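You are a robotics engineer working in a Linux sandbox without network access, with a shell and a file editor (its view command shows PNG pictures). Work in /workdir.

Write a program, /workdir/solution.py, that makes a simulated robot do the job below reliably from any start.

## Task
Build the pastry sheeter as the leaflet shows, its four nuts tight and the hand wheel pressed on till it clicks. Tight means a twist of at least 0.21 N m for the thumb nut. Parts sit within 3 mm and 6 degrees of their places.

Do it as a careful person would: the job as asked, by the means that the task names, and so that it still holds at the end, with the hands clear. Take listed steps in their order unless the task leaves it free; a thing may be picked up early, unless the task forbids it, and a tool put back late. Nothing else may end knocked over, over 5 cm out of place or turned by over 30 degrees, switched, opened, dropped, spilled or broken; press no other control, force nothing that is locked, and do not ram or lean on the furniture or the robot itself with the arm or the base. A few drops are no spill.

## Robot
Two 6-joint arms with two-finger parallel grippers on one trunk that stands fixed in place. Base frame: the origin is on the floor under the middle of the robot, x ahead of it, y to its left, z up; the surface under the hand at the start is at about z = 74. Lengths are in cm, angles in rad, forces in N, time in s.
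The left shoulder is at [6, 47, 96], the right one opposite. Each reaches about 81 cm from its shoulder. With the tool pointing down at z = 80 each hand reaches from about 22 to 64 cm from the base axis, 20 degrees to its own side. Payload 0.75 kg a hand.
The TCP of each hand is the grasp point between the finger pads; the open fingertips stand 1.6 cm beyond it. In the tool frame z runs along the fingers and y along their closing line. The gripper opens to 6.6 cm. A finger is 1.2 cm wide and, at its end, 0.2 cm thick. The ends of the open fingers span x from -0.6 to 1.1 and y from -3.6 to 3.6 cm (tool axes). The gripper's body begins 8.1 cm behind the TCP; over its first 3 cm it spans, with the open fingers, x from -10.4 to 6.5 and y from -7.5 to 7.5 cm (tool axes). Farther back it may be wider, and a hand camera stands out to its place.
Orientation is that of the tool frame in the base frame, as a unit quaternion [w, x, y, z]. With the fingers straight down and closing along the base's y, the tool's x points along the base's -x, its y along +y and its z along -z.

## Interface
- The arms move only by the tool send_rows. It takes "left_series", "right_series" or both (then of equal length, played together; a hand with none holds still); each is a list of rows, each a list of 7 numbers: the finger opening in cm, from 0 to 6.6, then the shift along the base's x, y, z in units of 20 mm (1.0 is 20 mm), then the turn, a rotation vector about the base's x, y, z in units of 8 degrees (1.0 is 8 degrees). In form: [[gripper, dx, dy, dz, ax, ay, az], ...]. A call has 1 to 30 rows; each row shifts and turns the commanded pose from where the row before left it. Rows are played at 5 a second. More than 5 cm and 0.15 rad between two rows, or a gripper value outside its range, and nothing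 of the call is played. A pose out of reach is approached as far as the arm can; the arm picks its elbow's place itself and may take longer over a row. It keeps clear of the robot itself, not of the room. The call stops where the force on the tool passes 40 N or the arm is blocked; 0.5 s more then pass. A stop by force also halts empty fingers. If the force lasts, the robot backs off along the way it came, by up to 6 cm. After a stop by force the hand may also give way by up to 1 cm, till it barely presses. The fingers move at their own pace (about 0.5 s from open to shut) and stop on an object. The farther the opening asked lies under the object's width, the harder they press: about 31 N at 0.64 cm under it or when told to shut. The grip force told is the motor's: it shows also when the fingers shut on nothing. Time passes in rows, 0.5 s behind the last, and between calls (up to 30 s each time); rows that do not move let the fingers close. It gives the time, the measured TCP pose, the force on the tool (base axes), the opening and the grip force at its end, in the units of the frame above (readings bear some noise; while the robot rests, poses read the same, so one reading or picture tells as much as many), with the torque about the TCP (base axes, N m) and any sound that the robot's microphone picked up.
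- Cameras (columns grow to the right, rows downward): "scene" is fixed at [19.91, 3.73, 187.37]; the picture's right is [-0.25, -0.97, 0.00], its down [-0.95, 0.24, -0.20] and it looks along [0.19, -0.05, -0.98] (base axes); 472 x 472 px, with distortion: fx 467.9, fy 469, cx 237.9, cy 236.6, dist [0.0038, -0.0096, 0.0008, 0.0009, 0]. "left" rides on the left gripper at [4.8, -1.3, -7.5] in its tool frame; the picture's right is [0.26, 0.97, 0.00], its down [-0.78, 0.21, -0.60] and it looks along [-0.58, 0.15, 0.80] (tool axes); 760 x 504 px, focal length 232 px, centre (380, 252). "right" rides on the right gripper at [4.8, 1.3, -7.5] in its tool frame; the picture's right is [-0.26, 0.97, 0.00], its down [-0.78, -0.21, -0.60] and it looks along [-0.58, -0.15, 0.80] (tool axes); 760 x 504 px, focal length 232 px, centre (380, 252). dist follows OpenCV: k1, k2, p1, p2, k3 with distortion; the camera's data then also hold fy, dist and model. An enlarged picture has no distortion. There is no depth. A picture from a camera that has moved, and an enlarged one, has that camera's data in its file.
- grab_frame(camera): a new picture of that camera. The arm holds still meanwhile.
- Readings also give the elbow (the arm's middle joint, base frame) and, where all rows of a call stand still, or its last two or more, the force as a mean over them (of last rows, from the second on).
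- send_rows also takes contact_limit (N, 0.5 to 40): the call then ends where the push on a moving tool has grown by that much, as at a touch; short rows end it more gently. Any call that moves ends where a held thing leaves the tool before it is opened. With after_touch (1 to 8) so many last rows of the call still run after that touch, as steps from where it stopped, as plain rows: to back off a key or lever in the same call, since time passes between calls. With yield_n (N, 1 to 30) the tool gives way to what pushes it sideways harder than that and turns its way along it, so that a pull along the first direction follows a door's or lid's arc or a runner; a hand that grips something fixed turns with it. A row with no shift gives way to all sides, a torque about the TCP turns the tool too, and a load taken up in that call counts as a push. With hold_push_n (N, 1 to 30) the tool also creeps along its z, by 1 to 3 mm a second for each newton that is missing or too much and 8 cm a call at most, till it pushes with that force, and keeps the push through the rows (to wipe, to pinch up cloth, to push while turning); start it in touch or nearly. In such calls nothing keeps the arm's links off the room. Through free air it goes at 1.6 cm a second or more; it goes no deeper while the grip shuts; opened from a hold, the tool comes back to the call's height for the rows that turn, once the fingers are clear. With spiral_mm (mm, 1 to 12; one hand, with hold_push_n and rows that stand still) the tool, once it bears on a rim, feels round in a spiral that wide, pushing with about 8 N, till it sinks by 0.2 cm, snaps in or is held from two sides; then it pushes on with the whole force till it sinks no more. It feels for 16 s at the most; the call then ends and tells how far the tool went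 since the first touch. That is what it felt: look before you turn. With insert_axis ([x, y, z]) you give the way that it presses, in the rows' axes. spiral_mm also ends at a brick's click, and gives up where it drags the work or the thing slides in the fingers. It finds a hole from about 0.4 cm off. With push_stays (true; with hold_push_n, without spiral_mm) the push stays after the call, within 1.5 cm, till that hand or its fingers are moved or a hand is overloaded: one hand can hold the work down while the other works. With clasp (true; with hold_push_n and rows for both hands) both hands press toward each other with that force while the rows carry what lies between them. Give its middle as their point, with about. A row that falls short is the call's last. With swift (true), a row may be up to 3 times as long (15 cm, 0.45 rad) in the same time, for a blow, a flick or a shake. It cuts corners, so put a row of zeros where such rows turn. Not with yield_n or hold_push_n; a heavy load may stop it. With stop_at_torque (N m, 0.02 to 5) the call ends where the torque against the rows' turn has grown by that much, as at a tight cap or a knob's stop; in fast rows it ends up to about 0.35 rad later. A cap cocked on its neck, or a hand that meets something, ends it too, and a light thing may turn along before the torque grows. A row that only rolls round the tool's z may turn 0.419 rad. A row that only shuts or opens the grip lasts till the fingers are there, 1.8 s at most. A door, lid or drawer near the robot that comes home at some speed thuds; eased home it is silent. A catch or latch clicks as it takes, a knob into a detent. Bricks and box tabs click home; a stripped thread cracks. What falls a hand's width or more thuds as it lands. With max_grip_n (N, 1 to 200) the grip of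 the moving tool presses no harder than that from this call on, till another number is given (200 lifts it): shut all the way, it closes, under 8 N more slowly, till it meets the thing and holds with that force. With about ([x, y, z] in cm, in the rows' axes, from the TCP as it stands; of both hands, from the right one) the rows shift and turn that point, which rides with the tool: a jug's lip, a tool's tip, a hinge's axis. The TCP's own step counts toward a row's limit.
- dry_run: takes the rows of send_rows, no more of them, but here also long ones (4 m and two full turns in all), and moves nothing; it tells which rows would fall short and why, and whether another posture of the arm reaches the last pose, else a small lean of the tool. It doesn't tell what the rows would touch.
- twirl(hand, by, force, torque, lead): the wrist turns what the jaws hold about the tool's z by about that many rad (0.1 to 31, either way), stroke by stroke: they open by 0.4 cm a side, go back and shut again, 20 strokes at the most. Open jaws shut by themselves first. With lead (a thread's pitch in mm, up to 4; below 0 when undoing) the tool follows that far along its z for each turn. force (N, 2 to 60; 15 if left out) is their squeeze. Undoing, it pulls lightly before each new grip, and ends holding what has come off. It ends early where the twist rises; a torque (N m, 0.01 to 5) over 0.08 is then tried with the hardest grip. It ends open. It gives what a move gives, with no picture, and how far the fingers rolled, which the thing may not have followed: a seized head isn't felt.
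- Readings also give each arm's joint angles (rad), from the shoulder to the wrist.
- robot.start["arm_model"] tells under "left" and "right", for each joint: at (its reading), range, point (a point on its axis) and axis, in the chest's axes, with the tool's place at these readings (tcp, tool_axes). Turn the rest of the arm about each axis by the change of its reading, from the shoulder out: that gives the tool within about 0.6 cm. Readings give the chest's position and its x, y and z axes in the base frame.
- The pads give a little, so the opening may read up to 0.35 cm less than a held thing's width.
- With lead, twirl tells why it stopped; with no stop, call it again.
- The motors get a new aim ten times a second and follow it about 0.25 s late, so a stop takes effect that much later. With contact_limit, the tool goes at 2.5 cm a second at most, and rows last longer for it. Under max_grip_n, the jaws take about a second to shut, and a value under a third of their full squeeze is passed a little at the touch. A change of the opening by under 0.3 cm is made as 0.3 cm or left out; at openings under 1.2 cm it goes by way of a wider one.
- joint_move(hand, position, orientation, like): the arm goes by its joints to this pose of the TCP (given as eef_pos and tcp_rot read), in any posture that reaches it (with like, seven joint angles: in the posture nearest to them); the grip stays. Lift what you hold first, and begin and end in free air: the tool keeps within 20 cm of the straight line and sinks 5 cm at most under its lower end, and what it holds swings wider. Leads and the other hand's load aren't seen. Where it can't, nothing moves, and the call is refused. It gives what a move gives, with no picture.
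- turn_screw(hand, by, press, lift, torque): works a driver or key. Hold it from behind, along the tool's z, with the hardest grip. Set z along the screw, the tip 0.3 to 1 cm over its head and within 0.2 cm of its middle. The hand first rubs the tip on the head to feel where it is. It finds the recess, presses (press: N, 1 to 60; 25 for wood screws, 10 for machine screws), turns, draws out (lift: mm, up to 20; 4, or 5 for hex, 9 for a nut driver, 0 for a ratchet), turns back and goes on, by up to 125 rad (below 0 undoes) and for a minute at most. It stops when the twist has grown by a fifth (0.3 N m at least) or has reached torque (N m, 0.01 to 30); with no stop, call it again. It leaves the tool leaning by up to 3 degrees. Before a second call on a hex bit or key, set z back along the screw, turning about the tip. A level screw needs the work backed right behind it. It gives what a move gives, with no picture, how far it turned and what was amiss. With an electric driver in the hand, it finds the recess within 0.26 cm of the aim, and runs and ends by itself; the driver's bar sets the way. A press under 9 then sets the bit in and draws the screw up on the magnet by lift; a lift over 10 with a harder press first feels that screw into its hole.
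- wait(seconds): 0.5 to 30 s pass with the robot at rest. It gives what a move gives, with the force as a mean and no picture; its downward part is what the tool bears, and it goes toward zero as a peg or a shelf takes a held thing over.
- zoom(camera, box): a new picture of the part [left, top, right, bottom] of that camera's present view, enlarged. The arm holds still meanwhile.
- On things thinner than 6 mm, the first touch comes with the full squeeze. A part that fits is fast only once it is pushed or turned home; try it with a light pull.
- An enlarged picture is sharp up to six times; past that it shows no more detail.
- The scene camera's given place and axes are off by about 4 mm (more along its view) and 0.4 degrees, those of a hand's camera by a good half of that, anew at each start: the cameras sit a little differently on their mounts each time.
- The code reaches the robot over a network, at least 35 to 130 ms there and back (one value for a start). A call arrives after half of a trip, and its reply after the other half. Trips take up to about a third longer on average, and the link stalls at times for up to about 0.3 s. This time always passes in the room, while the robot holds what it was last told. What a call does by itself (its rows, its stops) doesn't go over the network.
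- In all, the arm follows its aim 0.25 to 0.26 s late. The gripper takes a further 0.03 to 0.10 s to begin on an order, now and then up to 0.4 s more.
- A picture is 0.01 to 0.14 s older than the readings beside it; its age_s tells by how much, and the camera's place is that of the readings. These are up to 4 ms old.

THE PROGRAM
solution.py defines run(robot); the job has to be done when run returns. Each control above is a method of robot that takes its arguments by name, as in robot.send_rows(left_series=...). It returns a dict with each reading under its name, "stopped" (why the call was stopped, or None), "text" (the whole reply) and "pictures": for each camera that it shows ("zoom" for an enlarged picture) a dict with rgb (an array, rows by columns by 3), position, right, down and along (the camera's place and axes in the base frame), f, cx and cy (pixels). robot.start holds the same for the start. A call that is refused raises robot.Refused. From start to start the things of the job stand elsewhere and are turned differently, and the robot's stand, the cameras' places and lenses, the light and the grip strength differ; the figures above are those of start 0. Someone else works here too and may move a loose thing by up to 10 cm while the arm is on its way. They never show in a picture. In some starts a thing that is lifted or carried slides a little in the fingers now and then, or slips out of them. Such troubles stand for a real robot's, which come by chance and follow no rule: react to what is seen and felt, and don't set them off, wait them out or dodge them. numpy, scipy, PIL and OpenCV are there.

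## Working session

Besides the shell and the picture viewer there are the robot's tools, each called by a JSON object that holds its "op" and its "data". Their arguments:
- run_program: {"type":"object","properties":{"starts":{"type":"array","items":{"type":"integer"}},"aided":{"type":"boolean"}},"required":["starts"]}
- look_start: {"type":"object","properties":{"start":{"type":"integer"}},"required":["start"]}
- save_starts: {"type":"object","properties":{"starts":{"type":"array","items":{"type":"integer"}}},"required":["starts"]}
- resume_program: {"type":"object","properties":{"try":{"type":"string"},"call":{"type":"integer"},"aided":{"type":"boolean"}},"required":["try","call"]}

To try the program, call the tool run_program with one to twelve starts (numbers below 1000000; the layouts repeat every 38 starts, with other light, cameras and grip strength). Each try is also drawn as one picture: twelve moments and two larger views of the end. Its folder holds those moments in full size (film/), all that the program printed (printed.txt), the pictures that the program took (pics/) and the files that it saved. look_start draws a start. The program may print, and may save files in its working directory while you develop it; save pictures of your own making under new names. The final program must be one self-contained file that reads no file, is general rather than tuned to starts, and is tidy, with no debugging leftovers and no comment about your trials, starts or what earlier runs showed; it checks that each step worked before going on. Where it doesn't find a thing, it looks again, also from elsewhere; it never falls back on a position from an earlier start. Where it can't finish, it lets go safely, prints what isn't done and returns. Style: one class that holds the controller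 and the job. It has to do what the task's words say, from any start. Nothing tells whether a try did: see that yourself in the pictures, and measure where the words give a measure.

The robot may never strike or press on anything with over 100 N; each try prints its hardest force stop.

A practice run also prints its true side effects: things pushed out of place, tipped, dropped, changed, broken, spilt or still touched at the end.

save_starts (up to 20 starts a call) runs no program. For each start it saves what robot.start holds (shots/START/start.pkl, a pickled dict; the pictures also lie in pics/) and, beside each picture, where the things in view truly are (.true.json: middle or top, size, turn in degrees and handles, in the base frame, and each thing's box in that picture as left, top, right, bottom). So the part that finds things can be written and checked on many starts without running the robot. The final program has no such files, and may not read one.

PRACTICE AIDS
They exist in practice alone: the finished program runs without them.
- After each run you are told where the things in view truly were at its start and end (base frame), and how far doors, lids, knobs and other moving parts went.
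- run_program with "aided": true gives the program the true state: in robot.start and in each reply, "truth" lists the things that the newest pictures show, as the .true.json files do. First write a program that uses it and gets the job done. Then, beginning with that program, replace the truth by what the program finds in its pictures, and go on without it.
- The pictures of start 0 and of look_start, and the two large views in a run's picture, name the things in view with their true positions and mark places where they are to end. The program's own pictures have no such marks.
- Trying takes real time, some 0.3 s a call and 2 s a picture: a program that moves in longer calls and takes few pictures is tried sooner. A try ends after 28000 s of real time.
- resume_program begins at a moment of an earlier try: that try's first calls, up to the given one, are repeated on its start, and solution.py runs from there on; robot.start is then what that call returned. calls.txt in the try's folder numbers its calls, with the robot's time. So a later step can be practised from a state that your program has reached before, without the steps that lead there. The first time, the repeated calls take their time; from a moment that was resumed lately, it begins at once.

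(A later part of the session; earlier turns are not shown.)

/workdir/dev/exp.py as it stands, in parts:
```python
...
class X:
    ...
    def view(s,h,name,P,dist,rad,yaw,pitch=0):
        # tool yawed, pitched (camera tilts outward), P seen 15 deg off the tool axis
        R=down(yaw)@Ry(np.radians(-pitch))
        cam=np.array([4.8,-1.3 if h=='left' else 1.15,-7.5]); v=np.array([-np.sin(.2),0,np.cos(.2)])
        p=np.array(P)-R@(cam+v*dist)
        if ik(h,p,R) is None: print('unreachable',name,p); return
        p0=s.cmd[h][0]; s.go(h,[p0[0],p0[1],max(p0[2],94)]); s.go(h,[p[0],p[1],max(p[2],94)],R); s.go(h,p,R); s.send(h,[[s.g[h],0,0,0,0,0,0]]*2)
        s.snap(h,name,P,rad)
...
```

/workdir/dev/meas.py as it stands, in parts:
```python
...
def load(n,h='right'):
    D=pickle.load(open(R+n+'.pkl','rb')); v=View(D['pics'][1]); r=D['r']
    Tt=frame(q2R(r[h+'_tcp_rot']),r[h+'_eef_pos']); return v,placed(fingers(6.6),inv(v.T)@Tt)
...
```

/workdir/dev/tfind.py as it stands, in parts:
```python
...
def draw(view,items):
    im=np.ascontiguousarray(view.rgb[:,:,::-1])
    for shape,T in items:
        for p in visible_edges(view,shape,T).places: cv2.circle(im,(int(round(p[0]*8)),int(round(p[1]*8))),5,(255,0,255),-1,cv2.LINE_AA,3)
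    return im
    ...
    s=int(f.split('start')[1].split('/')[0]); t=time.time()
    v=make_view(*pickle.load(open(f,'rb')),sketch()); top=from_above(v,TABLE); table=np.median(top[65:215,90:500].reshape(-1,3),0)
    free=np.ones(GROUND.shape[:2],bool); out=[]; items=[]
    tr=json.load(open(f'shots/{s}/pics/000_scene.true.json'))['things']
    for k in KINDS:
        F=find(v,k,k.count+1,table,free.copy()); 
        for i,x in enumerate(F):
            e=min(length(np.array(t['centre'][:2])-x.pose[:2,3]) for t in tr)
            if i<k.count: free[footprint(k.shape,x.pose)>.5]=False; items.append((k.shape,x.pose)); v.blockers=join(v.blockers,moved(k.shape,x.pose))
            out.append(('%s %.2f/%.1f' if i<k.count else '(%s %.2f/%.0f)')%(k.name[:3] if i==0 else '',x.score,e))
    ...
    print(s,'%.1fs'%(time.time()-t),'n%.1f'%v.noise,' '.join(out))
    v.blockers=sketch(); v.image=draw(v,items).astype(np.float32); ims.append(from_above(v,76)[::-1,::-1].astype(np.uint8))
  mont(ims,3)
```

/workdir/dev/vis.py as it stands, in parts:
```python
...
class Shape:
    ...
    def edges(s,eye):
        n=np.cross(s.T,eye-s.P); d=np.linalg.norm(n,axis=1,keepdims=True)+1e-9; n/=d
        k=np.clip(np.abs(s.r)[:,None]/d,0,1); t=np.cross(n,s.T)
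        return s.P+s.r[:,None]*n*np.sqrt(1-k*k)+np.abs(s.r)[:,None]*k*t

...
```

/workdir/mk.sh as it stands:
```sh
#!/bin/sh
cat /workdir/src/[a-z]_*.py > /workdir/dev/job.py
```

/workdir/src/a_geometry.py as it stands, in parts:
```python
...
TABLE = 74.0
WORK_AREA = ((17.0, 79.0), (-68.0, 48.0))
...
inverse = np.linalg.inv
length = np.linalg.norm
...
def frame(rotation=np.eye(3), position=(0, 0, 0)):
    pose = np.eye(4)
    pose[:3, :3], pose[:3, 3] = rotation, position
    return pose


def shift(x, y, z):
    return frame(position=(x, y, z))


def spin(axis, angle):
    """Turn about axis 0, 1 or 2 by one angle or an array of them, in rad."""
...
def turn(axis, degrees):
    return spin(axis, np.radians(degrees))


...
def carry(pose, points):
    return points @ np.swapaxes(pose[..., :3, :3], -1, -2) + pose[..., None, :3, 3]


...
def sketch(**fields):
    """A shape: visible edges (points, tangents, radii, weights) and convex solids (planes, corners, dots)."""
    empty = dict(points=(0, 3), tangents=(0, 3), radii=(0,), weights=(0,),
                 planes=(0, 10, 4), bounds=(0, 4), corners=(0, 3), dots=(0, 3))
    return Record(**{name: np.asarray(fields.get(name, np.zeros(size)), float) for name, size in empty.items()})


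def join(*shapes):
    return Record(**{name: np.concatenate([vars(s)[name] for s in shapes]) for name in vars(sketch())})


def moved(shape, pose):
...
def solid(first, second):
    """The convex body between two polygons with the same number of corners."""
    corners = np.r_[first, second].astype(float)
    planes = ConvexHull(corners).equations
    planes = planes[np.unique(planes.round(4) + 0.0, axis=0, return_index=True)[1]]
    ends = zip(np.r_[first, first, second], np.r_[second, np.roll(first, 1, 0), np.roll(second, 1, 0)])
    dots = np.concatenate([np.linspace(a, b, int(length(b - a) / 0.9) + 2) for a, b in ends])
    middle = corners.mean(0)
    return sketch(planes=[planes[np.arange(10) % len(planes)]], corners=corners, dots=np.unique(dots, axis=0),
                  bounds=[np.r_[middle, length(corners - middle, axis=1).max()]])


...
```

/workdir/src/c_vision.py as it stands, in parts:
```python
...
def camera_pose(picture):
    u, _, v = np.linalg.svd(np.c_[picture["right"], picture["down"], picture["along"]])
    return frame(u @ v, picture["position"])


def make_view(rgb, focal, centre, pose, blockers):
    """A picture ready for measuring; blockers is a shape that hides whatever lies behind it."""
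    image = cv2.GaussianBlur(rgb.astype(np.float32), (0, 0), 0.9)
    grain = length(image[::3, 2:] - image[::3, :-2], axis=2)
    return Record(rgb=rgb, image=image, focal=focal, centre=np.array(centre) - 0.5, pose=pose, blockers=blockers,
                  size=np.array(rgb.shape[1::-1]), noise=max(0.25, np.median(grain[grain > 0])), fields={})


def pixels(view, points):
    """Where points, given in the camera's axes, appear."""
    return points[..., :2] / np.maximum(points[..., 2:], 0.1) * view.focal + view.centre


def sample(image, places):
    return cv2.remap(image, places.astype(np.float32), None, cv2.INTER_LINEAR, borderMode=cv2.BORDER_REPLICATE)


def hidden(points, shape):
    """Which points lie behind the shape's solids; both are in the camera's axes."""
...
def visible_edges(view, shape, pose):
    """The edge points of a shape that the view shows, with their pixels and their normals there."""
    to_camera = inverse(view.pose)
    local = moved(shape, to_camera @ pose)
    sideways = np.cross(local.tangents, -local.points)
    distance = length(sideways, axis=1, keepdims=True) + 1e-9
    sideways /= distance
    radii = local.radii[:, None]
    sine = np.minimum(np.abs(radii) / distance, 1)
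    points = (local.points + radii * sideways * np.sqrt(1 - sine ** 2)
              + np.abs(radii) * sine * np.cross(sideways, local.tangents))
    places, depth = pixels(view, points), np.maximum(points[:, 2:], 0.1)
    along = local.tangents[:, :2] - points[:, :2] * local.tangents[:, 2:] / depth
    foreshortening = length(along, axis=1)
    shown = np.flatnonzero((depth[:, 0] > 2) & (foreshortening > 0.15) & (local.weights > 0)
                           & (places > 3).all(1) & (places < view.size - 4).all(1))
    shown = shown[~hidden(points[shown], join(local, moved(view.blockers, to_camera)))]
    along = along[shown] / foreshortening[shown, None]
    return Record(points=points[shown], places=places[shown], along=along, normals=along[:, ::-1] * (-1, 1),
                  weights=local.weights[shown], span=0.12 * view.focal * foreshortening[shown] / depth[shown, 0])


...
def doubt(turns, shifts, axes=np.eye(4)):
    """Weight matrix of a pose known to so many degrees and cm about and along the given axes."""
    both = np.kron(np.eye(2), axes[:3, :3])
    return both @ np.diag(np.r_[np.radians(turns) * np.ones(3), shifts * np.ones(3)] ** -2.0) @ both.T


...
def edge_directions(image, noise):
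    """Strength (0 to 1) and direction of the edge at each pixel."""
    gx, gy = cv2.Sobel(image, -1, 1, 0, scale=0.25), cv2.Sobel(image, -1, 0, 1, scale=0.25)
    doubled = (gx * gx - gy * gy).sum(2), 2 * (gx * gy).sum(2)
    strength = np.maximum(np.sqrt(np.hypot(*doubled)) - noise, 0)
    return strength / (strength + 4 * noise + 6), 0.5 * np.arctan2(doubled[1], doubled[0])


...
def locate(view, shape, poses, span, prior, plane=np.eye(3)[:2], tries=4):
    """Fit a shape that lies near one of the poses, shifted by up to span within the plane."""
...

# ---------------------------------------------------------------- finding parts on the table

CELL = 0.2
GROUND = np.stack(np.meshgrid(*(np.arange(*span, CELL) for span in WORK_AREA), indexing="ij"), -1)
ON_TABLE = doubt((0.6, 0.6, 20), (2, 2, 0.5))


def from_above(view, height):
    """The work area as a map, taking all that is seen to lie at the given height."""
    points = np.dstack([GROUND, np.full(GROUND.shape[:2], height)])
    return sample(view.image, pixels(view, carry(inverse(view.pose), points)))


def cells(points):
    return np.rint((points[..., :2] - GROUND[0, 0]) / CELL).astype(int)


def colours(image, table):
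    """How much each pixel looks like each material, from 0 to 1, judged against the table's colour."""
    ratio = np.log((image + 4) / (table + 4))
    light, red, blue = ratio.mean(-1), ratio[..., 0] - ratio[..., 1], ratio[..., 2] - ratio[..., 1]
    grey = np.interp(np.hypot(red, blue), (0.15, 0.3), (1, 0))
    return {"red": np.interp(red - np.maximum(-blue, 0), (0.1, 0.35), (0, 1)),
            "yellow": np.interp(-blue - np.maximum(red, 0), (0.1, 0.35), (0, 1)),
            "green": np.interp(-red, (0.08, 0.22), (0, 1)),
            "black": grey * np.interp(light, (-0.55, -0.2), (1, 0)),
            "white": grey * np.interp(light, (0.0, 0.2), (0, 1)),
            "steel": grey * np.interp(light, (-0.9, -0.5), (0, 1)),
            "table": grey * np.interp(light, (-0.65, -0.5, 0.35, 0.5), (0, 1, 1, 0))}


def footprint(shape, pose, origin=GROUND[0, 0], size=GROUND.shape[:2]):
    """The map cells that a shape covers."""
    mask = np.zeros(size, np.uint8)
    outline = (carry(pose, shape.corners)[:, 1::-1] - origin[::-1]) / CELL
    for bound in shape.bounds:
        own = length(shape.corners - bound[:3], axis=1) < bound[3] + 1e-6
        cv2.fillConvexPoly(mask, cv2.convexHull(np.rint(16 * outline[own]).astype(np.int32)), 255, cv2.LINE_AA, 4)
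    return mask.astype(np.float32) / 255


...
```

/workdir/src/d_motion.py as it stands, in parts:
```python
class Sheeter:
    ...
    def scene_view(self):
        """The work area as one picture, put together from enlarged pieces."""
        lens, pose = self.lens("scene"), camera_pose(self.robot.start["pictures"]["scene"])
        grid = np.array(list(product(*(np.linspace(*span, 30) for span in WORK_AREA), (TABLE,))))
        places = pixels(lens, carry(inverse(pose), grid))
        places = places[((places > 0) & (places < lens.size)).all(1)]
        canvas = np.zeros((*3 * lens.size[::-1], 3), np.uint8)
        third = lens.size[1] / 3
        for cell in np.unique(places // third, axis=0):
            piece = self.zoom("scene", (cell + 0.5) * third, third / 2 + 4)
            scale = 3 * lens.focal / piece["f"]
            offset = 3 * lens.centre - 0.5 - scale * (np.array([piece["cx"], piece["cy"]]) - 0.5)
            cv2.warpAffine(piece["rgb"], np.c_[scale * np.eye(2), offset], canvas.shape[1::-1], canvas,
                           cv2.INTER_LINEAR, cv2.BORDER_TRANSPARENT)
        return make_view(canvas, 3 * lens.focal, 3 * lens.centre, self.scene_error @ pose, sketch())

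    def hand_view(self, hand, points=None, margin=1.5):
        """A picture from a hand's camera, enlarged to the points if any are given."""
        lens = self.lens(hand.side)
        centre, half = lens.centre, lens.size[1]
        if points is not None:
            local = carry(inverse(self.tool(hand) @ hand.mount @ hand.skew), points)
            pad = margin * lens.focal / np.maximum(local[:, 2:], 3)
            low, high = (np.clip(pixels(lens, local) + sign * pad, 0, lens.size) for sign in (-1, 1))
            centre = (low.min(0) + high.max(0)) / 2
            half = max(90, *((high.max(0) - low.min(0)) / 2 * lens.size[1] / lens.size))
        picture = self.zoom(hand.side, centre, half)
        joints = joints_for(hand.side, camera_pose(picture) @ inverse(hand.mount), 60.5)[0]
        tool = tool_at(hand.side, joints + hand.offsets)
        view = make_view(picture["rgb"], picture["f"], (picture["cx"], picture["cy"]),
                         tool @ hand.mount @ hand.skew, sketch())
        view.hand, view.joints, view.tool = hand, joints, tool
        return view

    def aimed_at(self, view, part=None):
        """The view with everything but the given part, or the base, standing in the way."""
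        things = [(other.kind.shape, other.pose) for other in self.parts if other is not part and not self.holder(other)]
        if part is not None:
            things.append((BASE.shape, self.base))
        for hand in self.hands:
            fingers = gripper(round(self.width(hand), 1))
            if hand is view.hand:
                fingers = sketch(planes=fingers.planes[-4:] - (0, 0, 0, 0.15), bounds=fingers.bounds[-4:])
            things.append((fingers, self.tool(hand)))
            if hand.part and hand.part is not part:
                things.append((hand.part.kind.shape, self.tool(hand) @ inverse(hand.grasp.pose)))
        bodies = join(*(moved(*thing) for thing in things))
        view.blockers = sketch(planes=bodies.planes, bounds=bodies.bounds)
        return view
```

View /workdir/pics/m.png

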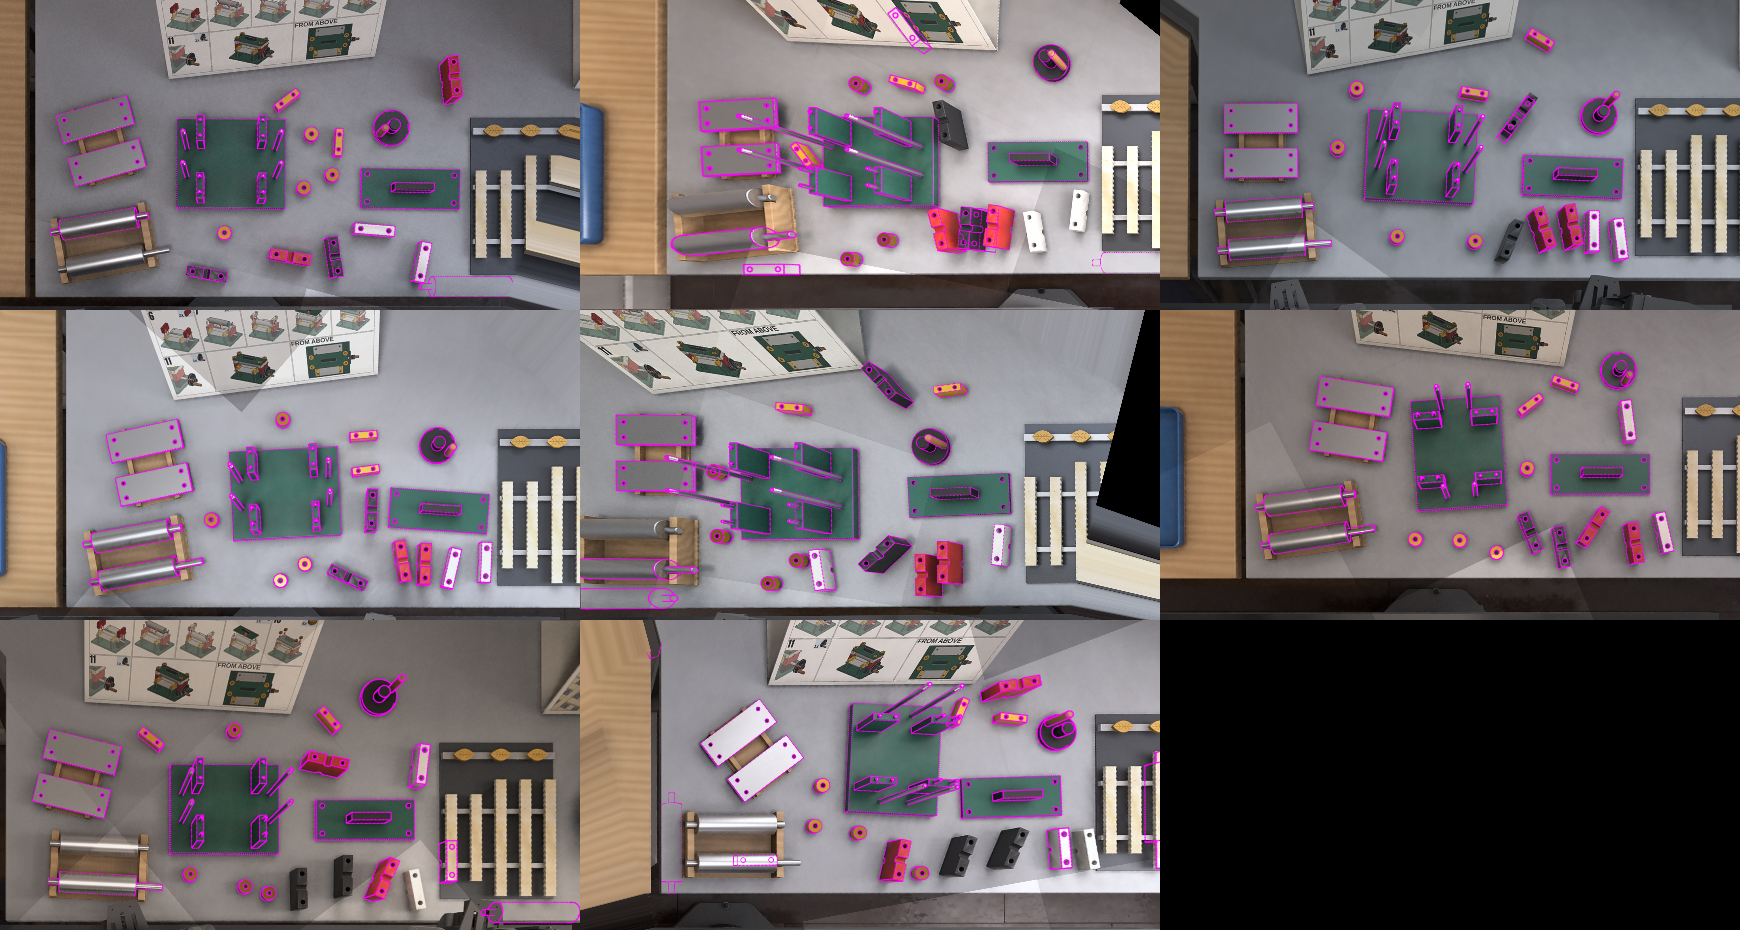

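```bash
cd /workdir && python3 - <<'E'
p='/workdir/src/c_vision.py'; s=open(p).read()
i=s.index('# ---------------------------------------------------------------- finding parts on the table')
s=s[:i]+'''# ---------------------------------------------------------------- finding parts on the table

CELL = 0.2
GROUND = np.stack(np.meshgrid(*(np.arange(*span, CELL) for span in WORK_AREA), indexing="ij"), -1)
ON_TABLE = doubt((0.6, 0.6, 20), (2, 2, 0.5))


def from_above(view, height):
    """The work area as a map, taking all that is seen to lie at the given height."""
    places = pixels(view, carry(inverse(view.pose), np.dstack([GROUND, np.full(GROUND.shape[:2], height)])))
    return sample(view.image, places) * ((places > 0) & (places < view.size)).all(-1, keepdims=True)


def colours(image, table):
    """How much each pixel looks like each material, from 0 to 1, judged against the table's colour."""
    ratio = np.log((image + 4) / (table + 4))
    light, red, blue = ratio.mean(-1), ratio[..., 0] - ratio[..., 1], ratio[..., 2] - ratio[..., 1]
    grey = np.interp(np.hypot(red, blue), (0.15, 0.3), (1, 0))
    return {"red": np.interp(red - np.maximum(-blue, 0), (0.1, 0.35), (0, 1)),
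            "yellow": np.interp(-blue - np.maximum(red, 0), (0.1, 0.35), (0, 1)),
            "green": np.interp(-red, (0.08, 0.22), (0, 1)),
            "black": grey * np.interp(light, (-0.55, -0.2), (1, 0)),
            "white": grey * np.interp(light, (-0.3, 0.15), (0, 1)),
            "steel": grey * np.interp(light, (-1.4, -0.8), (0, 1)),
            "wood": np.interp(np.minimum(red, -blue), (0.04, 0.14), (0, 1)) * np.interp(red, (0.6, 0.8), (1, 0)),
            "table": grey * np.interp(light, (-0.65, -0.45, 0.3, 0.45), (0, 1, 1, 0))}


def outline(shape, pose, flatten, size):
    """A mask of what a shape covers; flatten takes points in the room to the mask's columns and rows."""
    mask = np.zeros(size, np.uint8)
    corners = np.rint(16 * flatten(carry(pose, shape.corners))).astype(np.int32)
    for polygon in corners.reshape(len(shape.planes), -1, 2):
        cv2.fillConvexPoly(mask, cv2.convexHull(polygon), 255, cv2.LINE_AA, 4)
    return mask.astype(np.float32) / 255


def footprint(shape, pose):
    return outline(shape, pose, lambda points: (points[:, :2] - GROUND[0, 0])[:, ::-1] / CELL, GROUND.shape[:2]) > 0.5


def silhouette_kernels(shape, pose, ray, level, half):
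    """Weights for both edge layers and the colour layer of a shape seen along a ray."""
    mask = outline(shape, pose, lambda p: (p - (p[:, 2:] - level) * ray / ray[2])[:, 1::-1] / CELL + half,
                   (2 * half + 1,) * 2)
    soft = cv2.GaussianBlur(mask, (0, 0), 1.2)
    gx, gy = cv2.Sobel(soft, -1, 1, 0), cv2.Sobel(soft, -1, 0, 1)
    slope = np.hypot(gx, gy) + 1e-6
    rim = cv2.dilate(mask, np.ones((7, 7))) - mask
    return ((gx * gx - gy * gy) / slope / slope.sum(), 2 * gx * gy / slope / slope.sum(),
            0.5 * mask / mask.sum() - 0.15 * rim / rim.sum())


def likely_places(view, part, rest, table, free):
    """Poses at which a part's silhouette and colour match the map, the best first."""
    body = sketch(planes=part.shape.planes[:1], corners=part.shape.corners[:16])
    corners = carry(rest, body.corners)
    level, extent = corners[:, 2].mean(), length(corners[:, :2], axis=1).max()
    image = from_above(view, level)
    strength, angle = edge_directions(image, 1.5 * view.noise)
    layers = np.float32([strength * np.cos(2 * angle), strength * np.sin(2 * angle), colours(image, table)[part.colour]])
    half = int((extent + np.ptp(corners[:, 2])) / CELL) + 5
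    layers = np.pad(layers, ((0, 0), (half, half), (half, half)))
    round_body = np.ptp(length(corners[:, :2], axis=1)) < 0.01 and len(np.unique(corners, axis=0)) > 8 > 2 * extent
    yaws = [0.0] if round_body else np.arange(0, np.pi, 0.6 / extent)
    best, heading = np.zeros(free.shape), np.zeros(free.shape)
    rows, columns = 155, 145
    for i, j in product(range(0, free.shape[0], rows), range(0, free.shape[1], columns)):
        patch = np.s_[i:i + rows, j:j + columns]
        around = layers[:, i:i + rows + 2 * half, j:j + columns + 2 * half]
        if not (around[2, half:-half, half:-half] * free[patch] > 0.5).any():
            continue
        ray = np.r_[GROUND[patch].mean((0, 1)), level] - view.pose[:3, 3]
        for yaw in yaws:
            kernels = silhouette_kernels(body, spin(2, yaw) @ rest, ray, level, half)
            score = sum(cv2.matchTemplate(layer, kernel, cv2.TM_CCORR) for layer, kernel in zip(around, kernels))
            heading[patch][score > best[patch]] = yaw
            best[patch] = np.maximum(best[patch], score)
    best *= free
    tops = np.argwhere((best >= cv2.dilate(best, np.ones((11, 11)))) & (best > 0.3))
    return [shift(*GROUND[i, j], 0) @ spin(2, heading[i, j]) @ rest
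            for i, j in sorted(tops, key=lambda cell: -best[tuple(cell)])]


def colour_match(view, part, pose, table):
    """How well a part shows its own colour, and the table's or its stand's round it."""
    corners = part.shape.corners[:16]
    middle = corners.mean(0)
    spokes = np.r_[corners, (corners + np.roll(corners, 1, 0)) / 2, (corners + np.roll(corners, 8, 0)) / 2] - middle
    inner = (middle + spokes * np.linspace(0.3, 0.8, 4)[:, None, None]).reshape(-1, 3)
    outer = middle + spokes + 1.2 * spokes / length(spokes, axis=1, keepdims=True)
    shares = []
    for points, names in ((inner, [part.colour]), (outer, ["table", "wood"] if part.stand else ["table"])):
        points = carry(inverse(view.pose) @ pose, points)
        shown = ~hidden(points, view.blockers)
        looks = colours(sample(view.image, pixels(view, points)[None]), table)
        shares.append(np.max([looks[name][0] for name in names], 0)[shown].sum() / max(shown.sum(), 1))
    return np.interp(shares[0], (0.1, 0.7), (0.3, 1)) * np.interp(shares[1], (0.1, 0.55), (0.5, 1))


def poses_round(pose, degrees):
    """The pose turned about the upright through its own origin."""
    return shift(*pose[:3, 3]) @ turn(2, list(degrees)) @ frame(pose[:3, :3])


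def recognise(view, part, pose, table, span=0.8, headings=(0,)):
    """Fit a part that rests near a pose; the score counts both its edges and its colour."""
    found = locate(view, part.shape, poses_round(pose, headings), span, ON_TABLE, tries=3)
    found.score *= colour_match(view, part, found.pose, table)
    return found


def find(view, part, rest, count, table, free):
    """Fits of a kind of part on the map's free cells, the best first and none overlapping another."""
    fits = [recognise(view, part, pose, table, 1.2, part.headings)
            for pose in likely_places(view, part, rest, table, free)[:2 * count + 4]]
    free, chosen = free.copy(), []
    for found in sorted(fits, key=lambda found: -found.score):
        mask = footprint(part.shape, found.pose)
        if found.score > 0.25 and mask.any() and free[mask].mean() > 0.8:
            free[mask] = False
            chosen.append(found)
    return chosen[:count]


def counter_top(view):
    """The table's colour, the map cells that show bare table, and those that lie within its edges."""
    image = from_above(view, TABLE)
    middle = (np.abs(GROUND - (45, -8)) < (15, 42)).all(-1) & image.any(-1)
    table = np.median(image[middle], 0)
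    bare = (colours(image, table)["table"] > 0.5) & (edge_directions(image, 1.5 * view.noise)[0] < 0.45)
    _, labels = cv2.connectedComponents(cv2.erode(bare.astype(np.uint8), np.ones((3, 3))), connectivity=4)
    sizes = np.bincount(labels[middle], minlength=labels.max() + 1)
    sizes[0] = 0
    bare = sizes[labels] > 0.1 * sizes.max()
    within = cv2.fillConvexPoly(np.zeros(bare.shape, np.uint8), cv2.convexHull(cv2.findNonZero(bare.astype(np.uint8))), 1)
    return table, bare, within > 0
'''
s=s.replace('''    shown = shown[~hidden(points[shown], join(local, moved(view.blockers, to_camera)))]
''','''    for blockers in (local, view.blockers):
        shown = shown[~hidden(points[shown], blockers)]
''').replace('''    to_camera = inverse(view.pose)
    local = moved(shape, to_camera @ pose)
''','''    local = moved(shape, inverse(view.pose) @ pose)
''').replace('''def make_view(rgb, focal, centre, pose, blockers):
    """A picture ready for measuring; blockers is a shape that hides whatever lies behind it."""''','''def make_view(rgb, focal, centre, pose):
    """A picture ready for measuring; its blockers, in the camera's axes, hide whatever lies behind them."""''').replace('blockers=blockers','blockers=sketch()')
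open(p,'w').write(s)
p='/workdir/src/a_geometry.py'; s=open(p).read()
s=s.replace('''    return sketch(planes=[planes[np.arange(10) % len(planes)]], corners=corners, dots=np.unique(dots, axis=0),
                  bounds=[np.r_[middle, length(corners - middle, axis=1).max()]])''','''    return sketch(planes=[np.resize(planes, (10, 4))], corners=np.resize(corners, (16, 3)),
                  dots=np.unique(dots, axis=0), bounds=[np.r_[middle, length(corners - middle, axis=1).max()]])''')
open(p,'w').write(s)
p='/workdir/src/d_motion.py'; s=open(p).read()
s=s.replace('''        lens, pose = self.lens("scene"), camera_pose(self.robot.start["pictures"]["scene"])
''','''        whole = self.robot.grab_frame(camera="scene")["pictures"]["scene"]
        lens, pose = self.lens("scene"), camera_pose(whole)
''').replace('''        canvas = np.zeros((*3 * lens.size[::-1], 3), np.uint8)
''','''        coarse = cv2.resize(whole["rgb"], None, fx=3, fy=3).astype(np.float32)
        canvas = coarse.copy()
''').replace('''            cv2.warpAffine(piece["rgb"], np.c_[scale * np.eye(2), offset], canvas.shape[1::-1], canvas,
                           cv2.INTER_LINEAR, cv2.BORDER_TRANSPARENT)
        return make_view(canvas, 3 * lens.focal, 3 * lens.centre, self.scene_error @ pose, sketch())''','''            warp = np.c_[scale * np.eye(2), offset], canvas.shape[1::-1]
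            fine = cv2.warpAffine(piece["rgb"].astype(np.float32), *warp)
            covered = cv2.warpAffine(np.ones(piece["rgb"].shape[:2], np.float32), *warp) > 0.999
            canvas[covered] = fine[covered] * np.median((coarse[covered] + 1) / (fine[covered] + 1), 0)
        return make_view(canvas, 3 * lens.focal, 3 * lens.centre, self.scene_error @ pose)''').replace('''tool @ hand.mount @ hand.skew, sketch())''','''tool @ hand.mount @ hand.skew)''').replace('''        bodies = join(*(moved(*thing) for thing in things))
        view.blockers = sketch(planes=bodies.planes, bounds=bodies.bounds)
''','''        view.blockers = join(*(moved(shape, inverse(view.pose) @ pose) for shape, pose in things))
''')
open(p,'w').write(s)
p='/workdir/dev/tfind.py'; s=open(p).read()
s=s.replace("v=make_view(*pickle.load(open(f,'rb')),sketch()); top=from_above(v,TABLE); table=np.median(top[65:215,90:500].reshape(-1,3),0)","v=make_view(*pickle.load(open(f,'rb'))); table,bare,free=counter_top(v); f0=free.copy()")
s=s.replace("free=np.ones(GROUND.shape[:2],bool); ","").replace("find(v,k,k.count+1,table,free.copy())","find(v,k,shift(0,0,TABLE+k.rest),k.count+1,table,free)").replace("free[footprint(k.shape,x.pose)>.5]","free[footprint(k.shape,x.pose)]").replace("moved(k.shape,x.pose))","moved(k.shape,inverse(v.pose)@x.pose))")
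s=s.replace("ims.append(from_above(v,76)[::-1,::-1].astype(np.uint8))","im=from_above(v,74); im[~f0]*=.4; im[bare]*=(.8,1,.8); ims.append(im[::-1,::-1].astype(np.uint8))").replace("np.ascontiguousarray(view.rgb[:,:,::-1])","np.ascontiguousarray(view.rgb[:,:,::-1].clip(0,255).astype(np.uint8))")
open(p,'w').write(s)
E
./mk.sh; python3 dev/tfind.py
```

```text
0 13.3s n2.1 bas 0.56/0.3 yaw -90/-90 bri 0.63/0.2 dou 0.77/0.2  0.68/0.2 ( 0.44/14) lon 0.45/1.4 ( 0.32/0) sho 0.41/0.3 ( 0.30/13) han 0.62/10.9 red 0.71/0.4  0.68/0.4 bla 0.76/0.3  0.72/0.3 whi 0.70/0.3  0.68/0.5 ( 0.38/11) dou 0.78/0.3  0.78/0.2 ( 0.36/12) thu 0.76/0.3  0.73/6.6  0.73/0.3  0.72/5.4 ( 0.32/20)Traceback (most recent call last):
  File "/workdir/dev/tfind.py", line 24, in <module>
    if k is BASE: out.append('yaw %.0f/%.0f'%(np.degrees(np.arctan2(*F[0].pose[1::-1,0])),tr[0]['yaw']))
                                                                     ~^^^
IndexError: list index out of range
```

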